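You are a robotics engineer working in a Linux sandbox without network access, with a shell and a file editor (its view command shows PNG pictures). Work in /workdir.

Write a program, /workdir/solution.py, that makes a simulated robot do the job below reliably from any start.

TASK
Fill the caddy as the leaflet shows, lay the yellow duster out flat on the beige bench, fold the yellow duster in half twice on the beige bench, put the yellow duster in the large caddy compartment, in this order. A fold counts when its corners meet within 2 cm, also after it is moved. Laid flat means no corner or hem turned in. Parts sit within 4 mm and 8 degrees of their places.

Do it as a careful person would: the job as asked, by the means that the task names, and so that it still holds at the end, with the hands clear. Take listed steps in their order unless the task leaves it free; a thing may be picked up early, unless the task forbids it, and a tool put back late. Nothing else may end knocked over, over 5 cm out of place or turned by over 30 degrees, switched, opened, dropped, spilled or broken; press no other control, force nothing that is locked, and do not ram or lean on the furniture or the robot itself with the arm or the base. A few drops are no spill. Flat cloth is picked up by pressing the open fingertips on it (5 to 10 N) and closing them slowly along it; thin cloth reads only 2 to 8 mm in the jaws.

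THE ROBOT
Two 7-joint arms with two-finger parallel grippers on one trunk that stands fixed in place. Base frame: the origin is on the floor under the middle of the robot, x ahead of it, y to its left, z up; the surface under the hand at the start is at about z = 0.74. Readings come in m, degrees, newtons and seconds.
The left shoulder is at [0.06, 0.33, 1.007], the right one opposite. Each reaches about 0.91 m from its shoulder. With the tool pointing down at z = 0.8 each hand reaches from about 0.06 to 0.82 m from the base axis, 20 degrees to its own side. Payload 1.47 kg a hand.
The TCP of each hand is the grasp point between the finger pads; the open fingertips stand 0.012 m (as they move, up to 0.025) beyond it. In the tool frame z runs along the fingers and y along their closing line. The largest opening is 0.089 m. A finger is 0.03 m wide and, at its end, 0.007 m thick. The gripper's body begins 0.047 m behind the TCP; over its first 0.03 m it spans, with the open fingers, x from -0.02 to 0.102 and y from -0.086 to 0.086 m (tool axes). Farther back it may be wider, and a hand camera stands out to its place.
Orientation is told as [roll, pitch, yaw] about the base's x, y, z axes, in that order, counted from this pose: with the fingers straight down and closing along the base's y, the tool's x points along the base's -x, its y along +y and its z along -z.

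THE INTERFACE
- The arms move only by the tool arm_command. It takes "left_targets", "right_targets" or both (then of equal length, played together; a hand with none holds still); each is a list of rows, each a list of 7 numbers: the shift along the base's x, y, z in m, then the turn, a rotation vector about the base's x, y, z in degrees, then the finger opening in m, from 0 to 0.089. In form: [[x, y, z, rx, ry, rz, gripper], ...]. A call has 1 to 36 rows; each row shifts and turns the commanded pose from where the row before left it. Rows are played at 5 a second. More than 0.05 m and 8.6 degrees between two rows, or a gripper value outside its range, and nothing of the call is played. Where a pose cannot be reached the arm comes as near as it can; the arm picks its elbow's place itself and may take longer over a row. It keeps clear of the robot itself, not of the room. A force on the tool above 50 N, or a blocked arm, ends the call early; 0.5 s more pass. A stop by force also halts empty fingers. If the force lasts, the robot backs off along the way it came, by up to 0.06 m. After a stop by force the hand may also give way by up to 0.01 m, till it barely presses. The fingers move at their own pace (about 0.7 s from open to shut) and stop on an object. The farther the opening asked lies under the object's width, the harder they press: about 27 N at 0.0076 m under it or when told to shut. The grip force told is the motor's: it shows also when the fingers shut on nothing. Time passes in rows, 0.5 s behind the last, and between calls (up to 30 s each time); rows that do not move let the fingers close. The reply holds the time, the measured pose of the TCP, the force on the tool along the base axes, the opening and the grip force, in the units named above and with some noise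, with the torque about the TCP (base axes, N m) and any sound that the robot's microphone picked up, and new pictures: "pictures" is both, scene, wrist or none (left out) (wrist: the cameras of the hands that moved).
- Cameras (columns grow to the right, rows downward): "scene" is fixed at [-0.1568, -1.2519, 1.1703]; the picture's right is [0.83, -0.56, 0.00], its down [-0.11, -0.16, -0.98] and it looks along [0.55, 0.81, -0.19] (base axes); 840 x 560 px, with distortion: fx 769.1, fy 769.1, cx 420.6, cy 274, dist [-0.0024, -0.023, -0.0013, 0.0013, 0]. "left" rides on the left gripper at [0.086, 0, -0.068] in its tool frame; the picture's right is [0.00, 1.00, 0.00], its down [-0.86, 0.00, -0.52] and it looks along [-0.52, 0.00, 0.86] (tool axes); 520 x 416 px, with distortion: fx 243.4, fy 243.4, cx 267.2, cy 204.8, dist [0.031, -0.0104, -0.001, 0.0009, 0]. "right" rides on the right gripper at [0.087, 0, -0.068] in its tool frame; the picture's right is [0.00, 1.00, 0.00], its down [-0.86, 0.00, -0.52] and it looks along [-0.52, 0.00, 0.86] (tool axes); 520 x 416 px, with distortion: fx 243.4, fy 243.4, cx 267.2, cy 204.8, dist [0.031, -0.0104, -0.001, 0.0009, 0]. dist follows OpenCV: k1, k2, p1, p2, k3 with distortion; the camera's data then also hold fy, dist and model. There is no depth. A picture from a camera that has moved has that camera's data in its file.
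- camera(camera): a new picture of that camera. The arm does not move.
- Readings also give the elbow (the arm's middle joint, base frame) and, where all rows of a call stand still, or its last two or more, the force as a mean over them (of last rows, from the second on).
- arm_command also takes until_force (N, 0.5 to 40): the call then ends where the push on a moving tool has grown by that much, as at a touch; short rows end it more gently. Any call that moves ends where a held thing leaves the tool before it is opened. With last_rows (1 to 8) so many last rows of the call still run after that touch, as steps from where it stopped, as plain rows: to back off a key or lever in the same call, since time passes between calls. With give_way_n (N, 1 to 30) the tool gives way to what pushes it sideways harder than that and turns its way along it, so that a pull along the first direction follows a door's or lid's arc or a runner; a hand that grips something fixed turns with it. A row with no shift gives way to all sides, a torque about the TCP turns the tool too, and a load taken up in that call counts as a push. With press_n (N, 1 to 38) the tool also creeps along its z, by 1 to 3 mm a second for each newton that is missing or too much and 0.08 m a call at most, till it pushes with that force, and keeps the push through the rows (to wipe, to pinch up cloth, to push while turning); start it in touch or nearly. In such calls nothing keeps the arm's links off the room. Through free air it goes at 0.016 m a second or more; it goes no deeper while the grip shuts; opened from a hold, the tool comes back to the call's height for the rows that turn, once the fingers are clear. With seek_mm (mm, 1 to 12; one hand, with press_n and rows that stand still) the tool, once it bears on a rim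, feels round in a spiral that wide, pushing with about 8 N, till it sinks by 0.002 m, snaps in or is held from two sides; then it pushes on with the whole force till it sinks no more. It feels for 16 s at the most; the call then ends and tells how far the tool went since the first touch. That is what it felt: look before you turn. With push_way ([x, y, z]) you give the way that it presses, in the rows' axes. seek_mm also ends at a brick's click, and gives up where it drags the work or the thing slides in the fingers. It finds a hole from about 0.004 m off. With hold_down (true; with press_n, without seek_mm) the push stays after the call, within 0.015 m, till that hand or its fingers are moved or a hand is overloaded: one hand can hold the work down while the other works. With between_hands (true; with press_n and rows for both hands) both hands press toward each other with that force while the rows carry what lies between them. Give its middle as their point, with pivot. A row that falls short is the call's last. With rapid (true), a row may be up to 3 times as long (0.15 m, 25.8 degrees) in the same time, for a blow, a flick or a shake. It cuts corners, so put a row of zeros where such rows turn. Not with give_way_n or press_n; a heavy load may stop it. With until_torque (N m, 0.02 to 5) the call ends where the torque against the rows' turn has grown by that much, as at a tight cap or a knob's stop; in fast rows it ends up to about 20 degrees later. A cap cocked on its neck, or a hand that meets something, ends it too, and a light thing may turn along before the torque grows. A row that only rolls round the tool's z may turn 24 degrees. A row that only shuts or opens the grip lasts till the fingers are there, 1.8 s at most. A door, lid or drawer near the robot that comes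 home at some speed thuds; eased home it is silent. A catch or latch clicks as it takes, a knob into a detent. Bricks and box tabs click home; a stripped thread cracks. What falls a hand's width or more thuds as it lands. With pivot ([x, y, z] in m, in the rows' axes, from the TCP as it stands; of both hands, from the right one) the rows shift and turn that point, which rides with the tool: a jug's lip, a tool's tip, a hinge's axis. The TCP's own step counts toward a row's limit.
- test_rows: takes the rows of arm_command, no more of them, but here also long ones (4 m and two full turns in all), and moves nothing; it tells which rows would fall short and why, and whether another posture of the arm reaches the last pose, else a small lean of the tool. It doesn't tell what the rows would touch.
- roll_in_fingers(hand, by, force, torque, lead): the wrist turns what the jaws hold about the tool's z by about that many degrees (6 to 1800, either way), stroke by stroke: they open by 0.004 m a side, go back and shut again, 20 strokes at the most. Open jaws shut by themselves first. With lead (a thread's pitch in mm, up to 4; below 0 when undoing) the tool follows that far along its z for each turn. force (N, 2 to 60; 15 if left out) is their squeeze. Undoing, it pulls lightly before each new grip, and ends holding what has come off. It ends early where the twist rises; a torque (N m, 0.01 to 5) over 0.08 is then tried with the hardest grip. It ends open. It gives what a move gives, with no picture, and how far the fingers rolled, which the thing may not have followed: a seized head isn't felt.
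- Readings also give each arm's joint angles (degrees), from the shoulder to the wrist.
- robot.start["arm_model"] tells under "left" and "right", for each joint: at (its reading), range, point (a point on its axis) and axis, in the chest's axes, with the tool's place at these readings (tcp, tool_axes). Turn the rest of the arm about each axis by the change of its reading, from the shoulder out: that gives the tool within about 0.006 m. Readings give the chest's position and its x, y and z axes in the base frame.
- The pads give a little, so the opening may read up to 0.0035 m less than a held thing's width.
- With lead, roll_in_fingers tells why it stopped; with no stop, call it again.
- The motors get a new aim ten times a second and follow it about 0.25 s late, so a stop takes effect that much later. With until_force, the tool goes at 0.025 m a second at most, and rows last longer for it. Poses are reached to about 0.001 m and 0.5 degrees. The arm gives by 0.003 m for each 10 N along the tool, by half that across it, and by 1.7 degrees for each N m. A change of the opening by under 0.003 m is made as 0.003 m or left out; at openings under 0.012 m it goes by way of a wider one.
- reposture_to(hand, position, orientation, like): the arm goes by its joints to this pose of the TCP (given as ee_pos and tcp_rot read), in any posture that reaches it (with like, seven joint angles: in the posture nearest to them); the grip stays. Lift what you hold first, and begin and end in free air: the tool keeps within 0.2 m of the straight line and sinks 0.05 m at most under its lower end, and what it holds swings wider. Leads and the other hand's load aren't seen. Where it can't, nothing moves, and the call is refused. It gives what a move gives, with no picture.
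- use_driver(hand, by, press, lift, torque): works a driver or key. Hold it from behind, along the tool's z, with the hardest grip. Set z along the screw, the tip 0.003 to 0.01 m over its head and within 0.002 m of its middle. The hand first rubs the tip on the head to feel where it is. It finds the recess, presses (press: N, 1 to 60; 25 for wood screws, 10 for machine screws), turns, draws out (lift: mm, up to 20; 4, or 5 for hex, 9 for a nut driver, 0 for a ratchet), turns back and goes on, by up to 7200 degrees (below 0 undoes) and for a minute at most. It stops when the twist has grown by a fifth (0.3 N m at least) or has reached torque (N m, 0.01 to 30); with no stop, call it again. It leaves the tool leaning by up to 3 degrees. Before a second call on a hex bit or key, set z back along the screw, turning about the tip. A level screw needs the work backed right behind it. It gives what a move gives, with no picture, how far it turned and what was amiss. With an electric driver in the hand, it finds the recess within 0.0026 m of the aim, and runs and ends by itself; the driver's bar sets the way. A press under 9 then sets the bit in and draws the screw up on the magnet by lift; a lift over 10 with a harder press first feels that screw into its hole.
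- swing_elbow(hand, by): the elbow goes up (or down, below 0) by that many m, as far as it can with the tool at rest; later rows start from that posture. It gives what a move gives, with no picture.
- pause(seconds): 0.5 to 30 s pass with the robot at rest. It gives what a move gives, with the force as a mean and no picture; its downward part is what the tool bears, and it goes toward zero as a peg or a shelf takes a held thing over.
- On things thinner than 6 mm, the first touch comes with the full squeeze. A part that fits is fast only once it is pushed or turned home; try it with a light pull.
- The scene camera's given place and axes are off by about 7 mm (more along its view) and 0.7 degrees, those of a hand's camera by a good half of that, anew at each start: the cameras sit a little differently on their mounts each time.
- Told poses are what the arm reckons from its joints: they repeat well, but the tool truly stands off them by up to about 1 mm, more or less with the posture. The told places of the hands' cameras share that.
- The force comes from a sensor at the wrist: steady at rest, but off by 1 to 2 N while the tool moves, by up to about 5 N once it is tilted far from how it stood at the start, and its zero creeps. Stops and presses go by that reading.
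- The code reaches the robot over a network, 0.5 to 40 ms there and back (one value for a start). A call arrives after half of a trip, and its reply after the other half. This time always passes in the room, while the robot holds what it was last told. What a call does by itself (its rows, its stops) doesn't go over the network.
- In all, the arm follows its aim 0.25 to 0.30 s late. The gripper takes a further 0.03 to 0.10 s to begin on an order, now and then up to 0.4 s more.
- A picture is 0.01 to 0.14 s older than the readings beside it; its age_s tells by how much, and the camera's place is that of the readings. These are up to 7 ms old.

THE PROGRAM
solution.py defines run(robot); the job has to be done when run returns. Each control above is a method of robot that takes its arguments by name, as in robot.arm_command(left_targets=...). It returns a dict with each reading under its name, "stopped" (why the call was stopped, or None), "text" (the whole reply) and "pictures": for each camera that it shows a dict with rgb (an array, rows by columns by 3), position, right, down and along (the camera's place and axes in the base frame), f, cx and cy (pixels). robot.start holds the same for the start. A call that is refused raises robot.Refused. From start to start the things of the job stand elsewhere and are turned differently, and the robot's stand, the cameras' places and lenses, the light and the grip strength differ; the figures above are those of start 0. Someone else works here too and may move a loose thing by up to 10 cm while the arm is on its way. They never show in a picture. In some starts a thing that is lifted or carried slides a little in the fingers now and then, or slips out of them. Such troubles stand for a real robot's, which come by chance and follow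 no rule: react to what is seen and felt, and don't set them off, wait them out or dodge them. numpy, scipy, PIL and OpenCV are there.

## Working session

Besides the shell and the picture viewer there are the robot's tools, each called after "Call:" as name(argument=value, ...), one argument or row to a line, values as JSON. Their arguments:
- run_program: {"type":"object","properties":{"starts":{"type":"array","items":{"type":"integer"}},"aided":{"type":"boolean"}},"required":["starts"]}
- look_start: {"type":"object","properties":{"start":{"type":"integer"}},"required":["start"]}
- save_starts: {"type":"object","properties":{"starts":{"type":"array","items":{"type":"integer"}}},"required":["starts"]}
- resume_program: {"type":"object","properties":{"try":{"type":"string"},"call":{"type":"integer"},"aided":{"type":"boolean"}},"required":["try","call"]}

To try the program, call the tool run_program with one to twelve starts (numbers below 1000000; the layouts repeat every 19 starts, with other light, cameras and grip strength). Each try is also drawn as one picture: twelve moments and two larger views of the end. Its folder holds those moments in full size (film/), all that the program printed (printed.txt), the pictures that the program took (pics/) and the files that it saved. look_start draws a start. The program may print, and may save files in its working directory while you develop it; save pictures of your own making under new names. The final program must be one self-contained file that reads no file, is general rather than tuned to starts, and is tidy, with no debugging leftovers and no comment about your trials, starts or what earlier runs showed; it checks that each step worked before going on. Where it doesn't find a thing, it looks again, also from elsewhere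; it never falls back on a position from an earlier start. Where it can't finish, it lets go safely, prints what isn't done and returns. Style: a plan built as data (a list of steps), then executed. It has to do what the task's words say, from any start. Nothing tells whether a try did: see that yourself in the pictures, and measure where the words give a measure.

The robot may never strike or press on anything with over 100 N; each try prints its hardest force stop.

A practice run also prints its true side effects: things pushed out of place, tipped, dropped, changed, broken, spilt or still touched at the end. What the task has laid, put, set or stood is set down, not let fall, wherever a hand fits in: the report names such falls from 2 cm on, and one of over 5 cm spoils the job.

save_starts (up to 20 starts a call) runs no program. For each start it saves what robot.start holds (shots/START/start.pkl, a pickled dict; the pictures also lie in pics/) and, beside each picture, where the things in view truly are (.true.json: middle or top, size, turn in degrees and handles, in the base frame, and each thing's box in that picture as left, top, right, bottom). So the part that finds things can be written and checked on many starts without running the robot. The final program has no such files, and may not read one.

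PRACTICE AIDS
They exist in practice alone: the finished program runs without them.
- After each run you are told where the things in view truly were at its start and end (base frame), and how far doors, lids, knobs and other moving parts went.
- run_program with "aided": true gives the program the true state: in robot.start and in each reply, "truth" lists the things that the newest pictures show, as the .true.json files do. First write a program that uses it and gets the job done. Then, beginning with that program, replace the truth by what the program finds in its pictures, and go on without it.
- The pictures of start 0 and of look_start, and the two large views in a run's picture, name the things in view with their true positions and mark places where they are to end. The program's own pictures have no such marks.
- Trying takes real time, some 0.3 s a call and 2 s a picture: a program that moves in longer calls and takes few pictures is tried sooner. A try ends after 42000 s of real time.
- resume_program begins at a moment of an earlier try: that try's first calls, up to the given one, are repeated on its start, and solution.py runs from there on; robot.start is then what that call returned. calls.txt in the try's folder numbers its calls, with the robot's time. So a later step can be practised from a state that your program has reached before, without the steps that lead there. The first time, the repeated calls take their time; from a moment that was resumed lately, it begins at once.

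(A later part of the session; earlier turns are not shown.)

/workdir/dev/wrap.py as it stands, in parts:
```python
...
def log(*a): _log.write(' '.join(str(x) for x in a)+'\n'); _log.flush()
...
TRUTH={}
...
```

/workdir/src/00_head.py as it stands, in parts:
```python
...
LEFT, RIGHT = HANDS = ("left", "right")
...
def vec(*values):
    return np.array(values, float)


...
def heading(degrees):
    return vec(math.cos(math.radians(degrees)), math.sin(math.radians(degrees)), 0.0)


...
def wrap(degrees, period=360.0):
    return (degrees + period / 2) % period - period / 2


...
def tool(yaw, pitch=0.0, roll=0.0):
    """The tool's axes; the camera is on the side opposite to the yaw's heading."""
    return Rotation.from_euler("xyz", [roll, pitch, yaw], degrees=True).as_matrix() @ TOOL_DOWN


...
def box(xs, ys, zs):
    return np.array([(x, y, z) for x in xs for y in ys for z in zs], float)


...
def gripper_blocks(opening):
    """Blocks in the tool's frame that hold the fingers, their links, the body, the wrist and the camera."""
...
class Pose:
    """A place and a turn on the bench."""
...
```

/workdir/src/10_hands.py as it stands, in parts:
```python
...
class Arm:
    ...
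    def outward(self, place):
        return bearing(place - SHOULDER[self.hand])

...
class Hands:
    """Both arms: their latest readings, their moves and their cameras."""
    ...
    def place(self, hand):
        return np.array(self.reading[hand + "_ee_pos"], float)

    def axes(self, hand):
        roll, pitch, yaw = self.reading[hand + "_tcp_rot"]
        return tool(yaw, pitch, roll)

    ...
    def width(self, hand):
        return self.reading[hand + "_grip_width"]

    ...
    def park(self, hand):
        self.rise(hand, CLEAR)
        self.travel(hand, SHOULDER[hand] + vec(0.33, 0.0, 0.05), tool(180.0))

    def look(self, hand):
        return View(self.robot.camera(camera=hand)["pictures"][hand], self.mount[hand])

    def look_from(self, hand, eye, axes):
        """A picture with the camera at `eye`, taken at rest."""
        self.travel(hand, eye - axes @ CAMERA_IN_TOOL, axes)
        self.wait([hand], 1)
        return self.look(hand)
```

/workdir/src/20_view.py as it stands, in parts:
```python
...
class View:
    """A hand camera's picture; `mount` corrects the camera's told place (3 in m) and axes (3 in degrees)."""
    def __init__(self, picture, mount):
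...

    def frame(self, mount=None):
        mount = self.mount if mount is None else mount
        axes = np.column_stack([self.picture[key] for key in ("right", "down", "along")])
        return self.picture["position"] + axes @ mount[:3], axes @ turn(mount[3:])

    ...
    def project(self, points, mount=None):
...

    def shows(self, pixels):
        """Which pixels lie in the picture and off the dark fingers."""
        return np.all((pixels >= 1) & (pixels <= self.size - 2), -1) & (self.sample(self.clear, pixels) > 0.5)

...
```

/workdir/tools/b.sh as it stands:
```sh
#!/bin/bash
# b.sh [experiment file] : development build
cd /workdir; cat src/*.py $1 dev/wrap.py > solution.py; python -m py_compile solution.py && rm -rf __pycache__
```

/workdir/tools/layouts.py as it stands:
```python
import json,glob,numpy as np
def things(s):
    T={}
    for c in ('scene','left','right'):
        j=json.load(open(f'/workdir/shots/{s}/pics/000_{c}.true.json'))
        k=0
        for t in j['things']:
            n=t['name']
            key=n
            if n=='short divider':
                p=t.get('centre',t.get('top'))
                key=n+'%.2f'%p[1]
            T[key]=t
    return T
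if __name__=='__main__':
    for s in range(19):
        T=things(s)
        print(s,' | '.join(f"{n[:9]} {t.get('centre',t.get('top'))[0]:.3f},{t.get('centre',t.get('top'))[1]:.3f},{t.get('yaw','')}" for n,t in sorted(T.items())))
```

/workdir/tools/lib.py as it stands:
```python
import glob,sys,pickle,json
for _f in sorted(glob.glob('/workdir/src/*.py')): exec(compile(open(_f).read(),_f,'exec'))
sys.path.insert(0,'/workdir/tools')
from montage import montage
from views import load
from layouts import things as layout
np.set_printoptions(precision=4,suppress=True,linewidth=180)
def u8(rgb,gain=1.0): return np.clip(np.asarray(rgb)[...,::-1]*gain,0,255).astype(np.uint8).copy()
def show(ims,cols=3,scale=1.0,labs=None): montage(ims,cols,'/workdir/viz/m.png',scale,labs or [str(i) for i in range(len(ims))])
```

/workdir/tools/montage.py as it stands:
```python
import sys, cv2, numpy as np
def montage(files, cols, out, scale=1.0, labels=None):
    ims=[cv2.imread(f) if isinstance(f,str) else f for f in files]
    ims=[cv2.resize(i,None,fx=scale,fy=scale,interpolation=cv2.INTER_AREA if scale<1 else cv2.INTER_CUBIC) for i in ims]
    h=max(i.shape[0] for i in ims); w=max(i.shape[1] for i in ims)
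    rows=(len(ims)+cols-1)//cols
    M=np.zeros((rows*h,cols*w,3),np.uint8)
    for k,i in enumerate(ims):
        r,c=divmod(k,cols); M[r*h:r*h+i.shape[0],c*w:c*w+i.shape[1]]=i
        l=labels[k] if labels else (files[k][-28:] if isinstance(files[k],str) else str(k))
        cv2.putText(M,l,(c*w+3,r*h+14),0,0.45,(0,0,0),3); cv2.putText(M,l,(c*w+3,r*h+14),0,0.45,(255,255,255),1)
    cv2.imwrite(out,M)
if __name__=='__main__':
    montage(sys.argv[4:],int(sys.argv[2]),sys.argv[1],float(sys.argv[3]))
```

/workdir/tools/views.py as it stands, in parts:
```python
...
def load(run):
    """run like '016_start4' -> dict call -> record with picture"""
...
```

```bash
cd /workdir; cat dev/e.py; cat dev/x0.py; python tools/layouts.py; cat tools/views.py
```

```text
def run(robot):
    H=Hands(robot)
    H.home(RIGHT); H.home(LEFT)
    def left(a,r,z,yaw,g):
        p=at(SHOULDER[LEFT]+heading(a)*r,z)
        H.reading=robot.reposture_to(hand=LEFT,position=p.tolist(),orientation=[0.,0.,float(wrap(yaw))],like=[-a,0,0,110,0,70,wrap(yaw-a-180)])
        H.grip([LEFT],g,4)
    H.go(RIGHT,Aim(vec(0.50,-0.33,1.15),tool(120,-60),OPEN))
    left(-55,0.42,0.95,125,0.089); H.look(RIGHT); robot.camera(camera='scene')
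    for g in (0.05,0.02,0):
        H.grip([LEFT],g,4); H.look(RIGHT)
    left(-55,0.42,0.95,35,0.05); H.look(RIGHT)
    left(-55,0.42,0.80,125,0.02); H.look(RIGHT)
    H.go(RIGHT,Aim(vec(0.45,-0.25,1.30),tool(125,-40),OPEN),Aim()); H.look(RIGHT)
    left(0,0.42,0.95,180,0.05)
    H.go(RIGHT,Aim(vec(0.35,-0.15,1.15),tool(90,-60),OPEN),Aim()); H.look(RIGHT)
import math, time, pickle, os
import numpy as np, cv2
from scipy.spatial.transform import Rotation as Rot
np.set_printoptions(precision=4,suppress=True,linewidth=160)
R0=np.diag([-1.,1.,-1.])
H=('left','right')
SH={'left':np.array([0.06,0.33]),'right':np.array([0.06,-0.33])}
_log=open('log.txt','w')
def print(*a): _log.write(' '.join(str(x) for x in a)+'\n'); _log.flush()
def rpy(r,p,y): return Rot.from_euler('xyz',[r,p,y],degrees=True).as_matrix()@R0
def tip(g): return 0.012+math.sqrt(0.055**2-(0.035465-(0.089-g)/2)**2)-0.042039
def V(*a): return np.array(a,float)
def compose(yaw,lean=(0,0)):
    return Rot.from_rotvec([lean[0],lean[1],0],degrees=True).as_matrix()@Rot.from_euler('z',yaw,degrees=True).as_matrix()@R0
def split(R):
    z=-R[:,2]; ax=np.cross([0,0,1],z); n=np.linalg.norm(ax)
    lean=ax/n*math.degrees(math.atan2(n,z[2])) if n>1e-9 else np.zeros(3)
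    M=Rot.from_rotvec(lean,degrees=True).as_matrix().T@R@R0
    return math.degrees(math.atan2(M[1,0],M[0,0])),lean[:2]
def az(h,p): return math.degrees(math.atan2(p[1]-SH[h][1],p[0]-SH[h][0]))
class Bot:
    def __init__(s,robot):
        s.r=robot; s.last=robot.start; s.n=0; s.t0=time.time()
        s.g={h:0.089 for h in H}
        if 'left_ee_pos' not in s.last: s.last=robot.pause(seconds=0.5)
        for h in H:
            w=s.last[h+'_grip_width']; s.g[h]=0.0 if w<0.012 else min(w,0.089)
    def p(s,h): return np.array(s.last[h+'_ee_pos'])
    def R(s,h): return rpy(*s.last[h+'_tcp_rot'])
    def f(s,h): return np.array(s.last[h+'_wrist_force'])
    def w(s,h): return s.last[h+'_grip_width']
    def j(s,h): return s.last[h+'_joint angles']
    def st(s,tag='',hs=H):
        print(f"[{s.last['clock']:.1f} {time.time()-s.t0:.0f}s] {tag}",*[f"{h[0]}:{s.p(h)} F{s.f(h)} w{s.w(h)} g{s.last[h+'_grip_force']}" for h in hs], (s.last['stopped'] or '')[:60])
    def extra(s,r=None):
        r=r or s.last
        return [l for l in r['text'].split('\n') if not l.startswith(('clock','left_','right_','chest')) and 'joints allow' not in l]
    def rows(s,rows,**kw):
        n=len(next(iter(rows.values())))
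        for i in range(0,n,36):
            s.last=s.r.arm_command(**{h+'_targets':[[float(x) for x in r] for r in v[i:i+36]] for h,v in rows.items()},**kw)
            if s.last['stopped']: break
        for h in rows: s.g[h]=rows[h][-1][6]
        return s.last
    def path(s,paths,step=0.04,turn=8.0,**kw):
        cur={};rows={h:[] for h in paths}
        for h in paths:
            yaw,lean=split(s.R(h)); j7=s.j(h)[6]
            guess=az(h,s.p(h))+(180+j7 if h=='left' else 180-j7)
            cur[h]=(s.p(h),yaw+360*round((guess-yaw)/360),lean,s.g[h])
        for k in range(len(next(iter(paths.values())))):
            seg={};n=1
            for h in paths:
                p,R,g=(list(paths[h][k])+[None,None])[:3]
                p0,y0,l0,g0=cur[h]
                p=p0 if p is None else np.array(p,float); g=g0 if g is None else g
                if R is None: y,l=y0,l0
                else:
                    y,l=split(R); y=az(h,p)+(y-az(h,p))%360
                n=max(n,int(math.ceil(max(np.linalg.norm(p-p0)/step,math.hypot(y-y0,np.linalg.norm(l-l0))/turn*1.0)-1e-6)))
                seg[h]=(cur[h],(p,y,l,g)); cur[h]=(p,y,l,g)
            for h in paths:
                (p0,y0,l0,g0),(p,y,l,g)=seg[h]
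                Rs=[compose(y0+(y-y0)*i/n,l0+(l-l0)*i/n) for i in range(n+1)]
                rows[h]+=[[*((p-p0)/n),*Rot.from_matrix(Rs[i+1]@Rs[i].T).as_rotvec(degrees=True),g] for i in range(n)]
        s.rows(rows,**kw)
        for h in paths:
            e=s.p(h)-cur[h][0]
            if (s.last['stopped'] or np.linalg.norm(e)>0.003) and 'until_force' not in kw: print('MOVE',h,cur[h][0],e,s.last['stopped'],s.extra(),s.j(h))
        return s.last
    def go(s,h,p=None,R=None,g=None,**kw): return s.path({h:[(p,R,g)]},**kw)
    def rel(s,h,d,g=None,**kw): return s.go(h,s.p(h)+np.array(d),None,g,**kw)
    def shot(s,c,tag=''):
        r=s.r.camera(camera=c); s.n+=1
        pickle.dump(r,open(f'shot_{s.n:02d}_{c}_{tag}.pkl','wb'))
        for t in r.get('truth',[]):
            if t['name']=='yellow duster':
                if getattr(s,'cloth',{}).get('own_corners')!=t['own_corners']: print('  shot',s.n,c,tag,'open',t['lies_open'],'top',t['top_z'],t['own_corners'])
                s.cloth=t
        return r
    def pinch(s,hs,force=7):
        s.path({h:[(V(*s.p(h)[:2],0.7445+tip(s.g[h])),)] for h in hs})
        s.rows({h:[[0,0,0,0,0,0,s.g[h]]]*3+[[0,0,0,0,0,0,0]]*3 for h in hs},press_n=force); s.st('pinch',hs)
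def thing(r,name): return [t for t in r['truth'] if t['name']==name]
def D(yaw,pitch=0,roll=0): return rpy(roll,pitch,yaw)
def U(a): return V(math.cos(math.radians(a)),math.sin(math.radians(a)),0)
def ang(v): return math.degrees(math.atan2(v[1],v[0]))
def unit(v): v=np.array(v,float).copy(); v[2]=0; return v/np.linalg.norm(v)
def at(p,z): return V(p[0],p[1],z)
def stretch(b,lim=1.0):
    for i in range(14):
        u=unit(b.p('left')-b.p('right'))
        T=(b.f('right')-b.f('left'))@u/2
        if T>lim: break
        b.path({'left':[(b.p('left')+u*0.003,)],'right':[(b.p('right')-u*0.003,)]})
    b.st(f'stretched {np.linalg.norm(b.p("left")-b.p("right")):.3f}')
def view(b,c):
    b.path({'left':[(at(b.p('left'),1.0),),([0.40,0.25,1.05],)],'right':[(at(b.p('right'),1.0),),([c[0],c[1]-0.03,1.0],D(90,31),0.089)]})
    b.go('right',g=0.0)
    b.shot('right'); b.shot('scene')
def release(b,hs,g=0.05,up=0.05):
    b.path({h:[(None,None,g),(None,None,g),(None,None,g),(b.p(h)+V(0,0,up),None,g)] for h in hs}); b.st('released',hs)
def lay(b,hs,u,L,drag=0.06,zend=0.769,step=0.02):
    """hands start with the hem ~2cm above the bench; L = hanging length below the fingertips"""
    z0=0.765+L
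    P=[(0.02,z0+0.005),(0.04,z0-0.012),(0.04+drag,z0-0.022),(0.02+drag+L*0.85,0.765+0.17*L),(0.02+drag+L,zend)]
    b.path({h:[(at(b.p(h)+u*s,z),) for s,z in P] for h in hs},step=step); b.st('laid',hs)
    return P[-1][0]
def gaps(b):
    C=np.array(b.cloth['own_corners']); print('   gaps',[round(float(np.linalg.norm(C[i]-C[j])),3) for i in range(4) for j in range(i)])
def lay2(b,hs,u,L,drag=0.04,lean=45,hend=0.012,step=0.015):
    """tip path; the tool leans with its top ahead"""
    P=[(0.02,L+0.005,0.15),(0.04,L-0.012,0.3),(0.04+drag,L-0.022,0.5),(0.02+drag+L*0.85,hend+0.17*L,1),(0.02+drag+L*0.97,hend,1)]
    ax=np.cross([0,0,1],u)[:2]; paths={}
    for h in hs:
        yaw,_=split(b.R(h)); p0=b.p(h); paths[h]=[]
        for s,z,k in P:
            R=compose(yaw,ax*lean*k); paths[h].append((at(p0+u*s,0.741+z)-R[:,2]*0.0243,R))
    b.path(paths,step=step,turn=6); b.st('laid',hs)
def release2(b,hs,g=0.02):
    b.path({h:[(None,None,g),(None,None,g),(None,None,g),(b.p(h)-b.R(h)[:,2]*0.04,None,g),(b.p(h)-b.R(h)[:,2]*0.04+V(0,0,0.05),None,g)] for h in hs},step=0.02); b.st('released',hs)
0 beige ben 0.680,-0.430,-90.0 | caddy 0.663,0.255,-90.0 | cream cle 0.545,0.462,-123.0 | glass spr 0.418,0.305,104.0 | large cad 0.663,0.309,-90.0 | long divi 0.494,0.260,-90.0 | pink spon 0.414,0.114,27.0 | short div 0.529,0.194,-90.0 | short div 0.529,0.326,-90.0 | yellow du 0.604,-0.171,
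1 beige ben 0.530,-0.280,-90.0 | caddy 0.520,0.410,-90.0 | cream cle 0.355,0.600,-24.0 | glass spr 0.267,0.348,-33.0 | large cad 0.520,0.464,-90.0 | leaflet 0.734,0.410,-90.0 | long divi 0.344,0.410,-90.0 | pink spon 0.293,0.475,-78.0 | short div 0.379,0.344,-90.0 | short div 0.379,0.476,-90.0 | yellow du 0.482,-0.068,
2 beige ben 0.680,-0.230,-90.0 | caddy 0.670,0.460,-90.0 | cream cle 0.434,0.617,155.0 | glass spr 0.426,0.305,151.0 | large cad 0.670,0.514,-90.0 | long divi 0.494,0.460,-90.0 | pink spon 0.424,0.471,-117.0 | short div 0.529,0.394,-90.0 | short div 0.529,0.526,-90.0 | yellow du 0.633,0.038,
3 beige ben 0.580,-0.230,-90.0 | caddy 0.561,0.490,-89.0 | cream cle 0.339,0.668,144.0 | glass spr 0.333,0.311,-95.0 | large cad 0.560,0.544,-89.0 | leaflet 0.789,0.489,-88.0 | long divi 0.394,0.460,-90.0 | pink spon 0.331,0.466,-115.0 | short div 0.429,0.394,-90.0 | short div 0.429,0.526,-90.0 | yellow du 0.487,0.067,
4 beige ben 0.630,-0.330,-90.0 | caddy 0.615,0.353,-89.0 | cream cle 0.391,0.382,-74.0 | glass spr 0.370,0.515,87.0 | large cad 0.614,0.407,-89.0 | leaflet 0.834,0.360,-90.0 | long divi 0.444,0.360,-90.0 | pink spon 0.375,0.137,70.0 | short div 0.479,0.294,-90.0 | short div 0.479,0.426,-90.0 | yellow du 0.549,-0.035,
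5 beige ben 0.730,-0.280,-90.0 | caddy 0.708,0.440,-89.0 | cream cle 0.463,0.535,-171.0 | glass spr 0.477,0.217,55.0 | large cad 0.708,0.494,-89.0 | long divi 0.544,0.410,-90.0 | pink spon 0.485,0.324,-73.0 | short div 0.579,0.344,-90.0 | short div 0.579,0.476,-90.0 | yellow du 0.657,-0.018,
6 beige ben 0.530,-0.380,-90.0 | caddy 0.516,0.277,-91.0 | cream cle 0.266,0.286,172.0 | glass spr 0.266,0.065,151.0 | large cad 0.516,0.331,-91.0 | leaflet 0.734,0.310,-90.0 | long divi 0.344,0.310,-90.0 | pink spon 0.302,0.515,37.0 | short div 0.379,0.244,-90.0 | short div 0.379,0.376,-90.0 | yellow du 0.484,-0.109,
7 beige ben 0.680,-0.330,-90.0 | caddy 0.650,0.412,-89.0 | cream cle 0.429,0.312,-50.0 | glass spr 0.388,0.132,117.0 | large cad 0.649,0.466,-89.0 | long divi 0.494,0.360,-90.0 | pink spon 0.425,0.469,-73.0 | short div 0.529,0.294,-90.0 | short div 0.529,0.426,-90.0 | yellow du 0.572,-0.124,
8 beige ben 0.730,-0.280,-90.0 | caddy 0.720,0.410,-90.0 | cream cle 0.464,0.323,174.0 | glass spr 0.494,0.250,73.0 | large cad 0.720,0.464,-90.0 | long divi 0.544,0.410,-90.0 | pink spon 0.468,0.408,-100.0 | short div 0.579,0.344,-90.0 | short div 0.579,0.476,-90.0 | yellow du 0.698,0.001,
9 beige ben 0.580,-0.330,-90.0 | caddy 0.562,0.346,-89.0 | cream cle 0.401,0.561,145.0 | glass spr 0.318,0.144,154.0 | large cad 0.561,0.400,-89.0 | leaflet 0.784,0.344,-91.0 | long divi 0.394,0.360,-90.0 | pink spon 0.344,0.295,-81.0 | short div 0.429,0.294,-90.0 | short div 0.429,0.426,-90.0 | yellow du 0.504,-0.068,
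10 beige ben 0.730,-0.280,-90.0 | caddy 0.712,0.426,-92.0 | cream cle 0.522,0.608,111.0 | glass spr 0.473,0.320,35.0 | large cad 0.714,0.480,-92.0 | long divi 0.544,0.410,-90.0 | pink spon 0.476,0.415,-88.0 | short div 0.579,0.344,-90.0 | short div 0.579,0.476,-90.0 | yellow du 0.682,-0.030,
11 beige ben 0.630,-0.280,-90.0 | caddy 0.620,0.410,-90.0 | cream cle 0.448,0.591,69.0 | glass spr 0.387,0.310,-43.0 | large cad 0.620,0.464,-90.0 | leaflet 0.834,0.410,-90.0 | long divi 0.444,0.410,-90.0 | pink spon 0.396,0.421,-100.0 | short div 0.479,0.344,-90.0 | short div 0.479,0.476,-90.0 | yellow du 0.525,-0.057,
12 beige ben 0.680,-0.330,-90.0 | caddy 0.670,0.360,-90.0 | cream cle 0.420,0.539,-168.0 | glass spr 0.592,0.572,-27.0 | large cad 0.670,0.414,-90.0 | long divi 0.494,0.360,-90.0 | pink spon 0.424,0.184,-71.0 | short div 0.529,0.294,-90.0 | short div 0.529,0.426,-90.0 | yellow du 0.630,-0.079,
13 beige ben 0.580,-0.230,-90.0 | caddy 0.570,0.460,-90.0 | cream cle 0.338,0.617,-140.0 | glass spr 0.332,0.344,164.0 | large cad 0.570,0.514,-90.0 | leaflet 0.790,0.447,-90.0 | long divi 0.394,0.460,-90.0 | pink spon 0.333,0.425,161.0 | short div 0.429,0.394,-90.0 | short div 0.429,0.526,-90.0 | yellow du 0.463,0.045,
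14 beige ben 0.530,-0.230,-90.0 | caddy 0.520,0.460,-90.0 | cream cle 0.338,0.665,-159.0 | glass spr 0.273,0.223,-165.0 | large cad 0.520,0.514,-90.0 | leaflet 0.734,0.460,-90.0 | long divi 0.344,0.460,-90.0 | pink spon 0.282,0.423,104.0 | short div 0.379,0.394,-90.0 | short div 0.379,0.526,-90.0 | yellow du 0.482,0.011,
15 beige ben 0.630,-0.280,-90.0 | caddy 0.620,0.410,-90.0 | cream cle 0.452,0.600,1.0 | glass spr 0.393,0.277,11.0 | large cad 0.620,0.464,-90.0 | long divi 0.444,0.410,-90.0 | pink spon 0.375,0.453,114.0 | short div 0.479,0.344,-90.0 | short div 0.479,0.476,-90.0 | yellow du 0.498,-0.036,
16 beige ben 0.530,-0.180,-90.0 | caddy 0.520,0.510,-90.0 | cream cle 0.278,0.668,-139.0 | glass spr 0.271,0.252,86.0 | large cad 0.520,0.564,-90.0 | leaflet 0.734,0.510,-90.0 | long divi 0.344,0.510,-90.0 | pink spon 0.374,0.703,97.0 | short div 0.379,0.444,-90.0 | short div 0.379,0.576,-90.0 | yellow du 0.469,0.072,
17 beige ben 0.530,-0.330,-90.0 | caddy 0.513,0.381,-91.0 | cream cle 0.282,0.455,11.0 | glass spr 0.290,0.200,93.0 | large cad 0.514,0.435,-91.0 | leaflet 0.736,0.365,-90.0 | long divi 0.344,0.360,-90.0 | pink spon 0.294,0.306,-90.0 | short div 0.379,0.294,-90.0 | short div 0.379,0.426,-90.0 | yellow du 0.421,-0.046,
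18 beige ben 0.680,-0.330,-90.0 | caddy 0.660,0.400,-88.0 | cream cle 0.502,0.583,12.0 | glass spr 0.420,0.340,-147.0 | large cad 0.658,0.454,-88.0 | long divi 0.494,0.360,-90.0 | pink spon 0.426,0.461,109.0 | short div 0.529,0.294,-90.0 | short div 0.529,0.426,-90.0 | yellow du 0.647,-0.094,
import sys,glob,pickle,cv2,os,numpy as np
sys.path.insert(0,'/workdir/tools')
from montage import montage
def load(run):
    """run like '016_start4' -> dict call -> record with picture"""
    d={}
    for f in sorted(glob.glob(f'/workdir/runs/{run}/v_*.pkl')):
        r=pickle.load(open(f,'rb')); n=int(f[-8:-4]); r['n']=n
        g=sorted(glob.glob(f'/workdir/runs/{run}/pics/*.png'))[3+len(d):]
        if 'rgb' not in r['pic']: r['pic']['rgb']=cv2.imread(g[0])[:,:,::-1].copy()
        d[n]=r
    return d
if __name__=='__main__':
    cols=int(sys.argv[1]); sc=float(sys.argv[2]); ims=[];labs=[]
    for a in sys.argv[3:]:
        run,*idx=a.split(':'); d=load(run)
        for n in (eval('['+idx[0]+']') if idx else d):
            if n not in d: continue
            i=d[n]['pic']['rgb'][:,:,::-1].copy()
            if d[n]['cam']=='scene': i=cv2.resize(i,(624,416),interpolation=cv2.INTER_AREA)[:,52:572]
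            ims.append(i); labs.append(f"{run.split('start')[1]}#{n} {d[n]['tag'][:28]}")
    montage(ims,cols,'/workdir/viz/m.png',sc,labs)
```

View /workdir/start0/pics/000_scene.png

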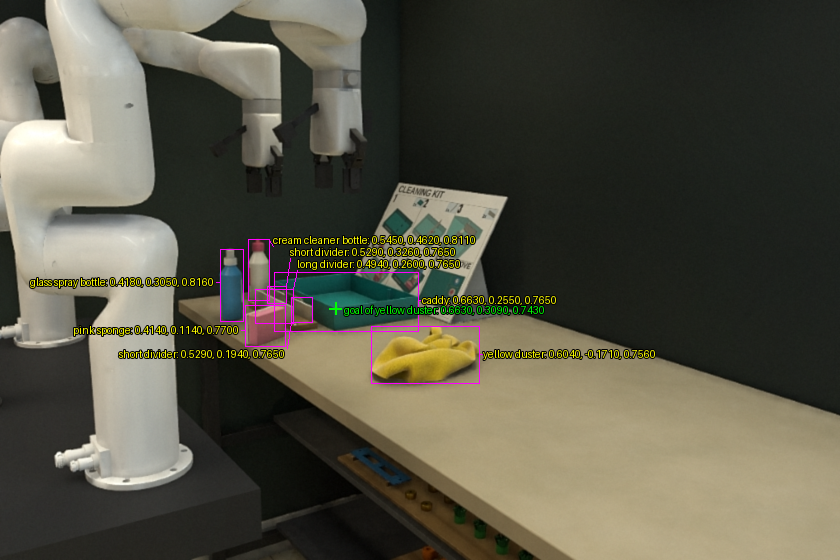

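```bash
cd /workdir; cat > dev/e.py <<'EOF'
def run(robot):
    H=Hands(robot)
    H.park(RIGHT)
    H.look_from(LEFT,vec(0.50,0.33,1.25),tool(180,31))
    c=TRUTH['caddy']['centre']; xc,yc=c[:2]
    def lk(x,y,z,axes):
        try: H.look_from(LEFT,vec(x,y,z),axes)
        except Trouble as e: log('SKIP',e)
    lk(xc-0.05,yc-0.22,1.10,tool(90,10))
    lk(xc+0.03,yc,1.05,tool(180,10))
    lk(xc-0.22,yc-0.15,1.15,tool(H.arm[LEFT].outward(vec(xc-0.22,yc-0.15,0)+heading(40)*0.08)+60,10))
    H.wall=TRUTH['long divider']['centre'][1]+0.265+0.015
    lk(xc-0.05,min(yc+0.12,H.wall-0.04),1.08,tool(270,10))
    lk(xc-0.22,min(yc+0.15,H.wall-0.06),1.15,tool(H.arm[LEFT].outward(vec(xc-0.22,yc+0.15,0)+heading(-40)*0.08)+300,10))
    lk(xc-0.18,yc,1.2,tool(180,31))
    H.park(LEFT)
EOF
tools/b.sh dev/e.py
```

```text
(no output)
```

Call:
run_program(
  starts=[0,1,6,8,14,16],
  aided=true,
)

```text
start 0: the program ran to its end; ended at 37 s after 25 calls; force stops 0; side effects: none; picture: runs/018_start0/film.png
truly, at the start (base frame, m): caddy middle [0.663, 0.255, 0.765], turned -90.0 degrees; long divider middle [0.494, 0.26, 0.765], turned -90.0 degrees; short divider middle [0.529, 0.326, 0.765], turned -90.0 degrees; short divider middle [0.529, 0.194, 0.765], turned -90.0 degrees; glass spray bottle middle [0.418, 0.305, 0.816], turned 104.0 degrees; cream cleaner bottle middle [0.545, 0.462, 0.811], turned -123.0 degrees; pink sponge middle [0.414, 0.114, 0.77], turned 27.0 degrees; yellow duster middle [0.604, -0.171, 0.756], its own corners [[0.657, -0.091, 0.742], [0.719, -0.166, 0.741], [0.494, -0.203, 0.741], [0.604, -0.07, 0.745]], 33% lying open; beige bench top [0.68, -0.43, 0.74], turned -90.0 degrees; large caddy compartment top [0.663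, 0.309, 0.743], turned -90.0 degrees
truly, at the end (base frame, m): caddy middle [0.663, 0.255, 0.765], turned -90.0 degrees; long divider middle [0.494, 0.26, 0.765], turned -90.0 degrees; short divider middle [0.529, 0.326, 0.765], turned -90.0 degrees; short divider middle [0.529, 0.194, 0.765], turned -90.0 degrees; glass spray bottle middle [0.418, 0.305, 0.816], turned 104.0 degrees; cream cleaner bottle middle [0.545, 0.462, 0.811], turned -123.0 degrees; pink sponge middle [0.414, 0.114, 0.77], turned 27.0 degrees; yellow duster middle [0.604, -0.171, 0.756], its own corners [[0.657, -0.091, 0.742], [0.719, -0.166, 0.741], [0.494, -0.203, 0.741], [0.604, -0.07, 0.745]], 33% lying open; beige bench top [0.68, -0.43, 0.74], turned -90.0 degrees; large caddy compartment top [0.663, 0.309, 0.743], turned -90.0 degrees

start 1: the program ran to its end; ended at 34 s after 25 calls; force stops 0; side effects: none; picture: runs/018_start1/film.png
truly, at the start (base frame, m): caddy middle [0.52, 0.41, 0.765], turned -90.0 degrees; long divider middle [0.344, 0.41, 0.765], turned -90.0 degrees; short divider middle [0.379, 0.476, 0.765], turned -90.0 degrees; short divider middle [0.379, 0.344, 0.765], turned -90.0 degrees; glass spray bottle middle [0.267, 0.348, 0.816], turned -33.0 degrees; cream cleaner bottle middle [0.355, 0.6, 0.811], turned -24.0 degrees; pink sponge middle [0.293, 0.475, 0.77], turned -78.0 degrees; yellow duster middle [0.482, -0.068, 0.754], its own corners [[0.515, 0.018, 0.741], [0.594, -0.031, 0.745], [0.425, -0.22, 0.741], [0.361, 0.004, 0.741]], 40% lying open; beige bench top [0.53, -0.28, 0.74], turned -90.0 degrees; large caddy compartment top [0.52, 0.464, 0.743], turned -90.0 degrees; leaflet middle [0.734, 0.41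, 0.873], turned -90.0 degrees
truly, at the end (base frame, m): caddy middle [0.52, 0.41, 0.765], turned -90.0 degrees; long divider middle [0.344, 0.41, 0.765], turned -90.0 degrees; short divider middle [0.379, 0.476, 0.765], turned -90.0 degrees; short divider middle [0.379, 0.344, 0.765], turned -90.0 degrees; glass spray bottle middle [0.267, 0.348, 0.816], turned -33.0 degrees; cream cleaner bottle middle [0.355, 0.6, 0.811], turned -24.0 degrees; pink sponge middle [0.293, 0.475, 0.77], turned -78.0 degrees; yellow duster middle [0.482, -0.068, 0.754], its own corners [[0.515, 0.018, 0.741], [0.594, -0.031, 0.745], [0.425, -0.22, 0.741], [0.361, 0.004, 0.741]], 40% lying open; beige bench top [0.53, -0.28, 0.74], turned -90.0 degrees; large caddy compartment top [0.52, 0.464, 0.743], turned -90.0 degrees; leaflet middle [0.734, 0.41, 0.873], turned -90.0 degrees

start 6: the program ran to its end; ended at 37 s after 25 calls; force stops 0; side effects: none; picture: runs/018_start6/film.png
truly, at the start (base frame, m): caddy middle [0.516, 0.277, 0.765], turned -91.0 degrees; long divider middle [0.344, 0.31, 0.765], turned -90.0 degrees; short divider middle [0.379, 0.376, 0.765], turned -90.0 degrees; short divider middle [0.379, 0.244, 0.765], turned -90.0 degrees; glass spray bottle middle [0.266, 0.065, 0.816], turned 151.0 degrees; cream cleaner bottle middle [0.266, 0.286, 0.811], turned 172.0 degrees; pink sponge middle [0.302, 0.515, 0.77], turned 37.0 degrees; yellow duster middle [0.484, -0.109, 0.755], its own corners [[0.541, -0.049, 0.743], [0.599, -0.139, 0.741], [0.389, -0.112, 0.741], [0.429, 0.029, 0.741]], 41% lying open; beige bench top [0.53, -0.38, 0.74], turned -90.0 degrees; large caddy compartment top [0.516, 0.331, 0.743],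 turned -91.0 degrees; leaflet middle [0.734, 0.31, 0.873], turned -90.0 degrees
truly, at the end (base frame, m): caddy middle [0.516, 0.277, 0.765], turned -91.0 degrees; long divider middle [0.344, 0.31, 0.765], turned -90.0 degrees; short divider middle [0.379, 0.376, 0.765], turned -90.0 degrees; short divider middle [0.379, 0.244, 0.765], turned -90.0 degrees; glass spray bottle middle [0.266, 0.065, 0.816], turned 151.0 degrees; cream cleaner bottle middle [0.266, 0.286, 0.811], turned 172.0 degrees; pink sponge middle [0.302, 0.515, 0.77], turned 37.0 degrees; yellow duster middle [0.484, -0.109, 0.755], its own corners [[0.541, -0.049, 0.743], [0.599, -0.139, 0.741], [0.389, -0.112, 0.741], [0.429, 0.029, 0.741]], 41% lying open; beige bench top [0.53, -0.38, 0.74], turned -90.0 degrees; large caddy compartment top [0.516, 0.331, 0.743], turned -91.0 degrees; leaflet middle [0.734, 0.31, 0.873], turned -90.0 degrees

start 8: the program ran to its end; ended at 33 s after 23 calls; force stops 0; side effects: none; picture: runs/018_start8/film.png
truly, at the start (base frame, m): caddy middle [0.72, 0.41, 0.765], turned -90.0 degrees; long divider middle [0.544, 0.41, 0.765], turned -90.0 degrees; short divider middle [0.579, 0.476, 0.765], turned -90.0 degrees; short divider middle [0.579, 0.344, 0.765], turned -90.0 degrees; glass spray bottle middle [0.494, 0.25, 0.816], turned 73.0 degrees; cream cleaner bottle middle [0.464, 0.323, 0.811], turned 174.0 degrees; pink sponge middle [0.468, 0.408, 0.77], turned -100.0 degrees; yellow duster middle [0.698, 0.001, 0.756], its own corners [[0.752, 0.065, 0.741], [0.795, -0.027, 0.741], [0.556, -0.037, 0.741], [0.717, 0.089, 0.741]], 32% lying open; beige bench top [0.73, -0.28, 0.74], turned -90.0 degrees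; large caddy compartment top [0.72, 0.464, 0.743], turned -90.0 degrees
truly, at the end (base frame, m): caddy middle [0.72, 0.41, 0.765], turned -90.0 degrees; long divider middle [0.544, 0.41, 0.765], turned -90.0 degrees; short divider middle [0.579, 0.476, 0.765], turned -90.0 degrees; short divider middle [0.579, 0.344, 0.765], turned -90.0 degrees; glass spray bottle middle [0.494, 0.25, 0.816], turned 73.0 degrees; cream cleaner bottle middle [0.464, 0.323, 0.811], turned 174.0 degrees; pink sponge middle [0.468, 0.408, 0.77], turned -100.0 degrees; yellow duster middle [0.698, 0.001, 0.756], its own corners [[0.752, 0.065, 0.741], [0.795, -0.027, 0.741], [0.556, -0.037, 0.741], [0.717, 0.089, 0.741]], 32% lying open; beige bench top [0.73, -0.28, 0.74], turned -90.0 degrees; large caddy compartment top [0.72, 0.464, 0.743], turned -90.0 degrees

start 14: the program ran to its end; ended at 38 s after 29 calls; force stops 0; side effects: none; picture: runs/018_start14/film.png
truly, at the start (base frame, m): caddy middle [0.52, 0.46, 0.765], turned -90.0 degrees; long divider middle [0.344, 0.46, 0.765], turned -90.0 degrees; short divider middle [0.379, 0.526, 0.765], turned -90.0 degrees; short divider middle [0.379, 0.394, 0.765], turned -90.0 degrees; glass spray bottle middle [0.273, 0.223, 0.816], turned -165.0 degrees; cream cleaner bottle middle [0.338, 0.665, 0.811], turned -159.0 degrees; pink sponge middle [0.282, 0.423, 0.77], turned 104.0 degrees; yellow duster middle [0.482, 0.011, 0.755], its own corners [[0.55, 0.06, 0.743], [0.588, -0.023, 0.741], [0.362, -0.095, 0.744], [0.442, 0.159, 0.741]], 44% lying open; beige bench top [0.53, -0.23, 0.74], turned -90.0 degrees; large caddy compartment top [0.52, 0.514, 0.743], turned -90.0 degrees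; leaflet middle [0.734, 0.46, 0.873], turned -90.0 degrees
truly, at the end (base frame, m): caddy middle [0.52, 0.46, 0.765], turned -90.0 degrees; long divider middle [0.344, 0.46, 0.765], turned -90.0 degrees; short divider middle [0.379, 0.526, 0.765], turned -90.0 degrees; short divider middle [0.379, 0.394, 0.765], turned -90.0 degrees; glass spray bottle middle [0.273, 0.223, 0.816], turned -165.0 degrees; cream cleaner bottle middle [0.338, 0.665, 0.811], turned -159.0 degrees; pink sponge middle [0.282, 0.423, 0.77], turned 104.0 degrees; yellow duster middle [0.482, 0.011, 0.755], its own corners [[0.55, 0.06, 0.743], [0.588, -0.023, 0.741], [0.362, -0.095, 0.744], [0.442, 0.159, 0.741]], 44% lying open; beige bench top [0.53, -0.23, 0.74], turned -90.0 degrees; large caddy compartment top [0.52, 0.514, 0.743], turned -90.0 degrees; leaflet middle [0.734, 0.46, 0.873], turned -90.0 degrees

start 16: the program ran to its end; ended at 39 s after 29 calls; force stops 0; side effects: none; picture: runs/018_start16/film.png
truly, at the start (base frame, m): caddy middle [0.52, 0.51, 0.765], turned -90.0 degrees; long divider middle [0.344, 0.51, 0.765], turned -90.0 degrees; short divider middle [0.379, 0.576, 0.765], turned -90.0 degrees; short divider middle [0.379, 0.444, 0.765], turned -90.0 degrees; glass spray bottle middle [0.271, 0.252, 0.816], turned 86.0 degrees; cream cleaner bottle middle [0.278, 0.668, 0.811], turned -139.0 degrees; pink sponge middle [0.374, 0.703, 0.77], turned 97.0 degrees; yellow duster middle [0.469, 0.072, 0.756], its own corners [[0.544, 0.152, 0.741], [0.591, 0.053, 0.741], [0.354, 0.055, 0.743], [0.44, 0.182, 0.741]], 38% lying open; beige bench top [0.53, -0.18, 0.74], turned -90.0 degrees; large caddy compartment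 top [0.52, 0.564, 0.743], turned -90.0 degrees; leaflet middle [0.734, 0.51, 0.873], turned -90.0 degrees
truly, at the end (base frame, m): caddy middle [0.52, 0.51, 0.765], turned -90.0 degrees; long divider middle [0.344, 0.51, 0.765], turned -90.0 degrees; short divider middle [0.379, 0.576, 0.765], turned -90.0 degrees; short divider middle [0.379, 0.444, 0.765], turned -90.0 degrees; glass spray bottle middle [0.271, 0.252, 0.816], turned 86.0 degrees; cream cleaner bottle middle [0.278, 0.668, 0.811], turned -139.0 degrees; pink sponge middle [0.374, 0.703, 0.77], turned 97.0 degrees; yellow duster middle [0.469, 0.072, 0.756], its own corners [[0.544, 0.152, 0.741], [0.591, 0.053, 0.741], [0.354, 0.055, 0.743], [0.44, 0.182, 0.741]], 38% lying open; beige bench top [0.53, -0.18, 0.74], turned -90.0 degrees; large caddy compartment top [0.52, 0.564, 0.743], turned -90.0 degrees; leaflet middle [0.734, 0.51, 0.873], turned -90.0 degrees
```

```bash
cd /workdir; grep -h SKIP runs/018_*/log.txt; cut -c1-150 runs/018_start16/log.txt | head -30; python tools/views.py 4 0.75 018_start16 018_start6
```

```text
  #1 3s/2 take_posture<travel<park r:[ 0.3895 -0.3304 1.0566] [ -0.2  0. 179.8] F[-0.2 -0.3 -0.1] T[ 0.05 -0.03 0. ] w0.0887 j[0, -29, 0, 130, 0, 80, 
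  #2 4s/3 take_posture<travel<look_from l:[0.4341 0.427 1.0845] [ 0.3  0. -10.4] F[ 0.1 -0.3 -0.2] T[0.05 0.03 0. ] w0.0887 j[-50, -21, 29, 116, 10, 8
  #3 8s/5 take_posture<travel<look_from l:[0.4547 0.2602 1.147 ] [ 0.2 31.1 170. ] F[-0.6 -0.8 -0.2] T[ 0.15 -0.08 0.06] w0.0887 j[10, -38, 0, 133, 0,
  #4 9s/6 take_posture<travel<look_from l:[0.461 0.3306 1.1472] [ 0.2 31.1 179.9] F[ 0.3 -0.1 0.3] T[0.06 0.06 0. ] w0.0887 j[0, -38, 0, 133, 0, 54, 0
  #5 10s/6 wait<look_from l:[0.461 0.3301 1.1471] [ 0.1 31.1 179.9] F[ 0.2 -0.1 0.3] T[0.06 0.05 0. ] w0.0887 j[0, -38, 0, 133, 0, 54, 0]
  #6 camera left look_from
  #7 12s/8 take_posture<travel<look_from l:[0.4705 0.3629 1.0186] [ 0. 10. 90.] F[ 0.2 -0.1 0.3] T[0.03 0.01 0. ] w0.0887 j[-9, -12, -1, 121, 10, 73, 
  #8 13s/9 wait<look_from<lk l:[0.4703 0.3627 1.0185] [ 0. 10. 90.1] F[-0.1 0.  0.1] T[ 0.01 -0.03 0. ] w0.0887 j[-9, -12, -1, 121, 10, 73, -103]
  #9 camera left look_from<lk
  #10 14s/10 take_posture<travel<look_from l:[0.47  0.2906 1.0184] [ 0. 10.1 80.2] F[-0.1 -0.3 0.6] T[ 0.07 -0.02 0. ] w0.0887 j[1, -12, -1, 121, 10, 
  #11 17s/12 take_posture<travel<look_from l:[0.5023 0.435 0.9684] [ -0.2 10. 170. ] F[ 0.2 -0.2 0.1] T[0.04 0.03 0. ] w0.0887 j[-13, -9, -2, 129, 5, 
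  #12 18s/12 take_posture<travel<look_from l:[0.4773 0.5106 0.9684] [ -0.2  10.1 -179.9] F[ 0.2 0.2 -0.2] T[-0.02 0.02 0. ] w0.0887 j[-24, -9, -1, 129
  #13 18s/13 wait<look_from<lk l:[0.4774 0.51  0.9684] [ -0.3  10. -180. ] F[ 0.4 0.1 -0.1] T[0.  0.05 0. ] w0.0887 j[-24, -9, -1, 129, 5, 51, -28]
  #14 camera left look_from<lk
  #15 19s/14 take_posture<travel<look_from l:[0.5029 0.4349 0.9681] [ -0.3 10. 170.2] F[ 0.2 -0.1 -0.1] T[0.02 0.02 0. ] w0.0887 j[-13, -9, -2, 129, 5
  #16 22s/16 take_posture<travel<look_from l:[0.3324 0.3836 1.0683] [-0.2 9.8 65. ] F[-0.4 0.2 0.3] T[-0.03 -0.06 0.01] w0.0887 j[-18, -34, 0, 130, 7,
  #17 23s/17 take_posture<travel<look_from l:[0.3184 0.4306 1.0682] [-0.3 10.1 75.3] F[-0.1 -0.3 -0.2] T[ 0.04 -0.03 0. ] w0.0887 j[-29, -34, 1, 130, 
  #18 24s/17 wait<look_from<lk l:[0.3187 0.4303 1.0683] [-0.2 10. 75.2] F[-0.1 -0.2 -0.1] T[ 0.03 -0.02 0. ] w0.0887 j[-29, -34, 1, 130, 8, 91, -134]
  #19 camera left look_from<lk
  #20 28s/21 take_posture<travel<look_from l:[0.47  0.5571 0.9983] [ 0.  9.8 -90. ] F[-0.2 -0.2 0.1] T[ 0.03 -0.03 0. ] w0.0887 j[-28, -4, 3, 118, -10
  #21 29s/21 wait<look_from<lk l:[0.47  0.5569 0.9981] [ 0.  9.8 -90.1] F[-0.1 -0.4 0. ] T[ 0.05 -0.01 0. ] w0.0887 j[-28, -4, 3, 118, -10, 62, 69]
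  #22 camera left look_from<lk
  #23 31s/23 take_posture<travel<look_from l:[0.3693 0.6391 1.0681] [ 0.1 10. -17.3] F[ 0. -0.1 0.6] T[0.02 0.  0. ] w0.0887 j[-37, -4, -3, 104, -9, 8
  #24 32s/24 wait<look_from<lk l:[0.3695 0.6391 1.068 ] [ 0.1 10.1 -17.4] F[-0.1 -0.6 0.2] T[ 0.07 -0.03 -0.02] w0.0887 j[-37, -4, -3, 104, -9, 85, 12
  #25 camera left look_from<lk
  #26 36s/27 take_posture<travel<look_from l:[0.3012 0.5106 1.0972] [  0.3  31.1 -179.8] F[ 0.4 -0.1 0.2] T[0.05 0.06 0. ] w0.0887 j[-53, -53, -1, 146
  #27 37s/28 wait<look_from<lk l:[0.3014 0.5106 1.0973] [  0.4  31.1 -179.8] F[ 0.6 -0.2 0. ] T[0.06 0.07 0. ] w0.0887 j[-53, -53, -1, 146, 25, 70, -5
  #28 camera left look_from<lk
  #29 39s/30 take_posture<travel<park l:[0.3902 0.3291 1.0564] [ -0.1  0. -180. ] F[-0.2 -0.2 0.5] T[ 0.02 -0.02 -0.01] w0.0887 j[0, -29, 0, 129, 0, 8
```

View /workdir/viz/m.png

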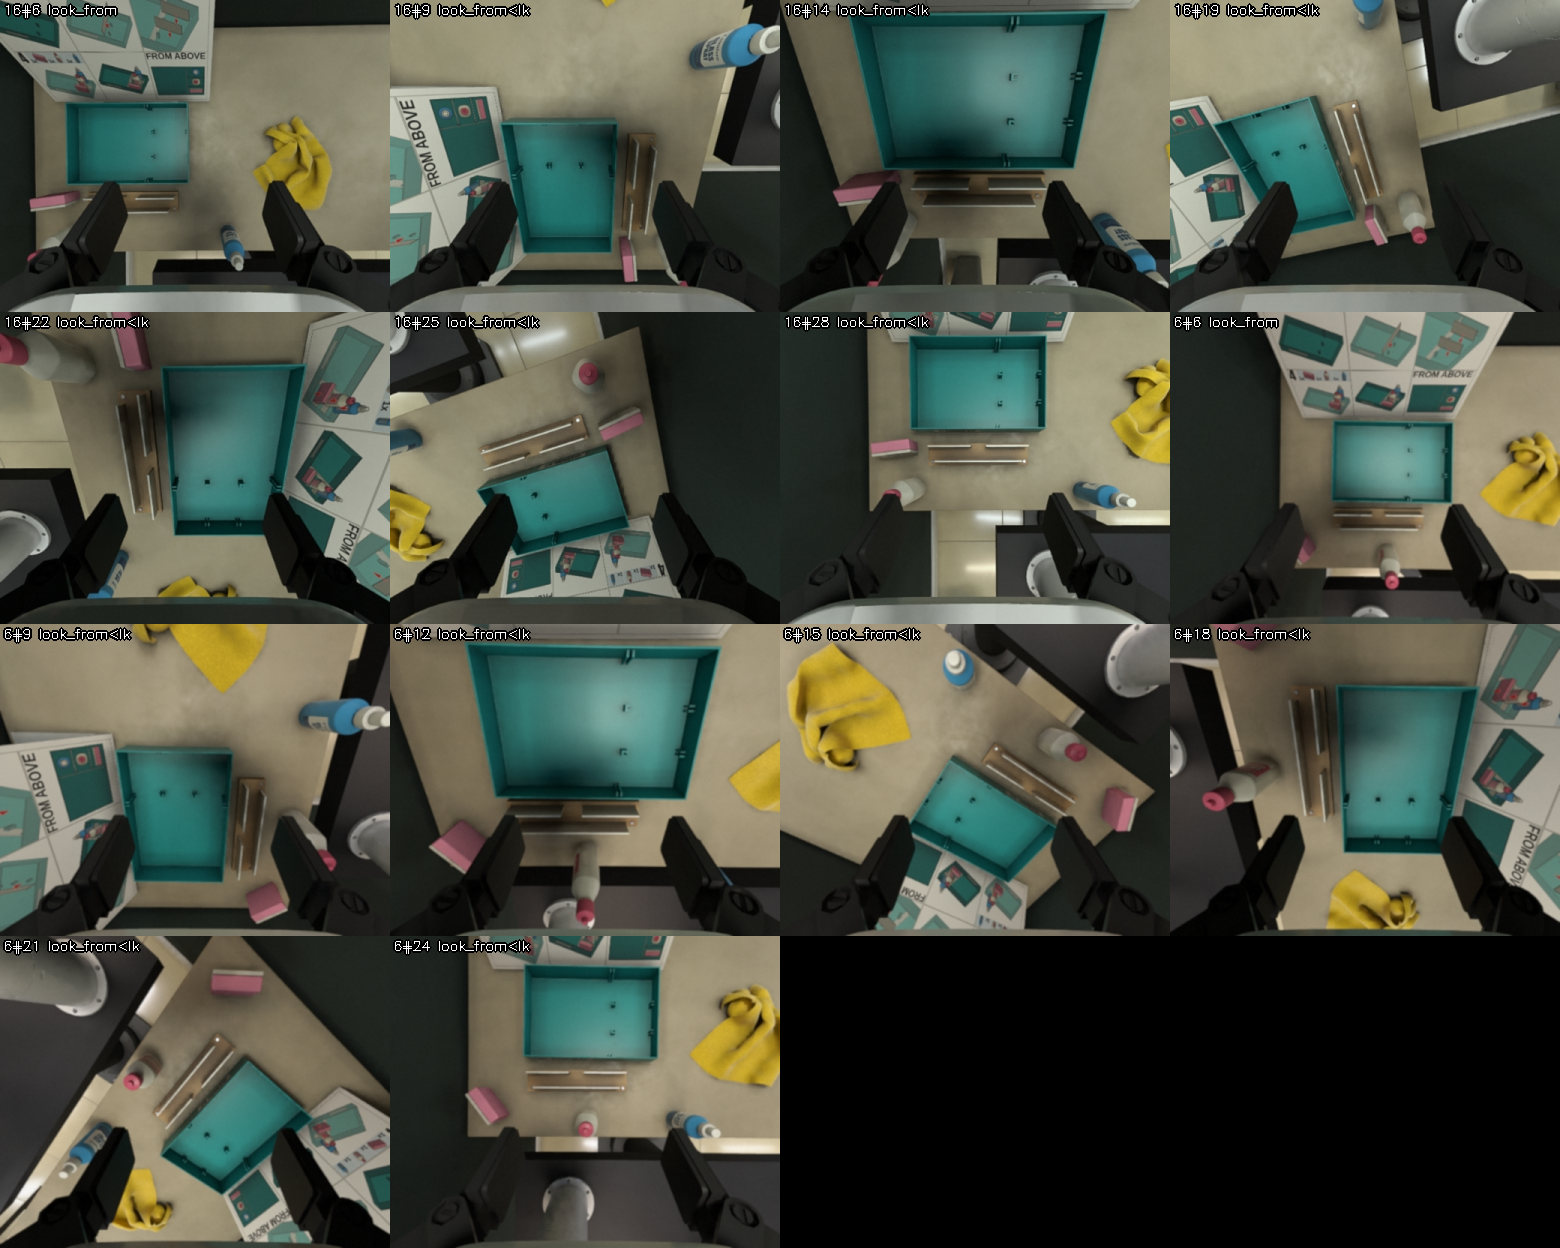

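```bash
cd /workdir; python - <<'EOF'
import re
p='src/20_view.py'; s=open(p).read()
a=s.index('    def __init__'); b=s.index('    def frame(')
s=s[:a]+'''    def __init__(self, picture, mount, gripper):
        self.picture = picture
        self.mount = mount
        self.rgb = np.asarray(picture["rgb"], np.float32)
        self.focal = vec(picture["f"], picture.get("fy", picture["f"]))
        self.middle = vec(picture["cx"], picture["cy"])
        self.dist = np.asarray(picture.get("dist", np.zeros(5)), float)
        self.size = vec(self.rgb.shape[1], self.rgb.shape[0])
        self.smooth = cv2.GaussianBlur(self.rgb, (0, 0), 0.8)
        self.light = self.smooth.mean(2)
        dark = self.smooth.max(2) < 0.4 * np.percentile(self.light, 90)
        hidden = self.silhouette([gripper], 6) & dark
        hidden[int(0.89 * self.size[1]):] = True
        self.clear = ~ndimage.binary_dilation(hidden, iterations=2)

'''+s[b:]
s=s.replace('''    def shows(self, pixels):
        """Which pixels lie in the picture and off the dark fingers."""
''','''    def silhouette(self, bodies, margin):
        """The pixels that the bodies, each given by its points, cover or come near."""
        image = np.zeros(self.light.shape, np.uint8)
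        for points in bodies:
            hull = cv2.convexHull(np.rint(self.project(points)).astype(np.int32))
            cv2.fillConvexPoly(image, hull, 1)
            cv2.polylines(image, [hull], True, 1, 2 * margin)
        return image > 0

    def without(self, bodies):
        """The same view with the bodies blanked out."""
        view = copy.copy(self)
        view.clear = self.clear & ~self.silhouette(bodies, 3)
        return view

    def shows(self, pixels):
        """Which pixels lie in the picture, off the gripper and off what is blanked out."""
''')
open(p,'w').write(s)
p='src/00_head.py'; s=open(p).read()
s=s.replace('import math\n','import copy\nimport math\n')
open(p,'w').write(s)
p='src/10_hands.py'; s=open(p).read()
s=s.replace('''        return View(self.robot.camera(camera=hand)["pictures"][hand], self.mount[hand])''',
'''        fingers = np.concatenate([box(*block) for block in gripper_blocks(self.width(hand))[:3]])
        return View(self.robot.camera(camera=hand)["pictures"][hand], self.mount[hand],
                    fingers @ self.axes(hand).T + self.place(hand))''')
open(p,'w').write(s)
EOF
cat >> tools/lib.py <<'EOF'
def mk(r,m):
    h=r['cam']; rd=r['reading']; ro,pi,ya=rd[h+'_tcp_rot']
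    f=np.concatenate([box(*b) for b in gripper_blocks(rd[h+'_grip_width'])[:3]])
    return View(r['pic'],m,f@tool(ya,pi,ro).T+np.array(rd[h+'_ee_pos']))
def err(p,t): return f"({(p.x-t['centre'][0])*1000:.1f},{(p.y-t['centre'][1])*1000:.1f},{wrap(p.yaw-t['yaw']-90):.1f})" if p else None
def tp(t): return Pose(*t['centre'][:2],t['yaw']+90)
EOF
cat > /tmp/t2.py <<'EOF'
exec(open('/workdir/tools/lib.py').read())
ims=[]
for run,ns in (('018_start16',(6,14,25)),('018_start6',(6,12,18)),('016_start8',(6,10,18))):
    d=load(run)
    for n in ns:
        v=mk(d[n],np.zeros(6)); im=u8(v.rgb,1.3); im[~v.clear,2]=150; ims.append(im)
show(ims,3,0.8)
EOF
python /tmp/t2.py
```

```text
(no output)
```

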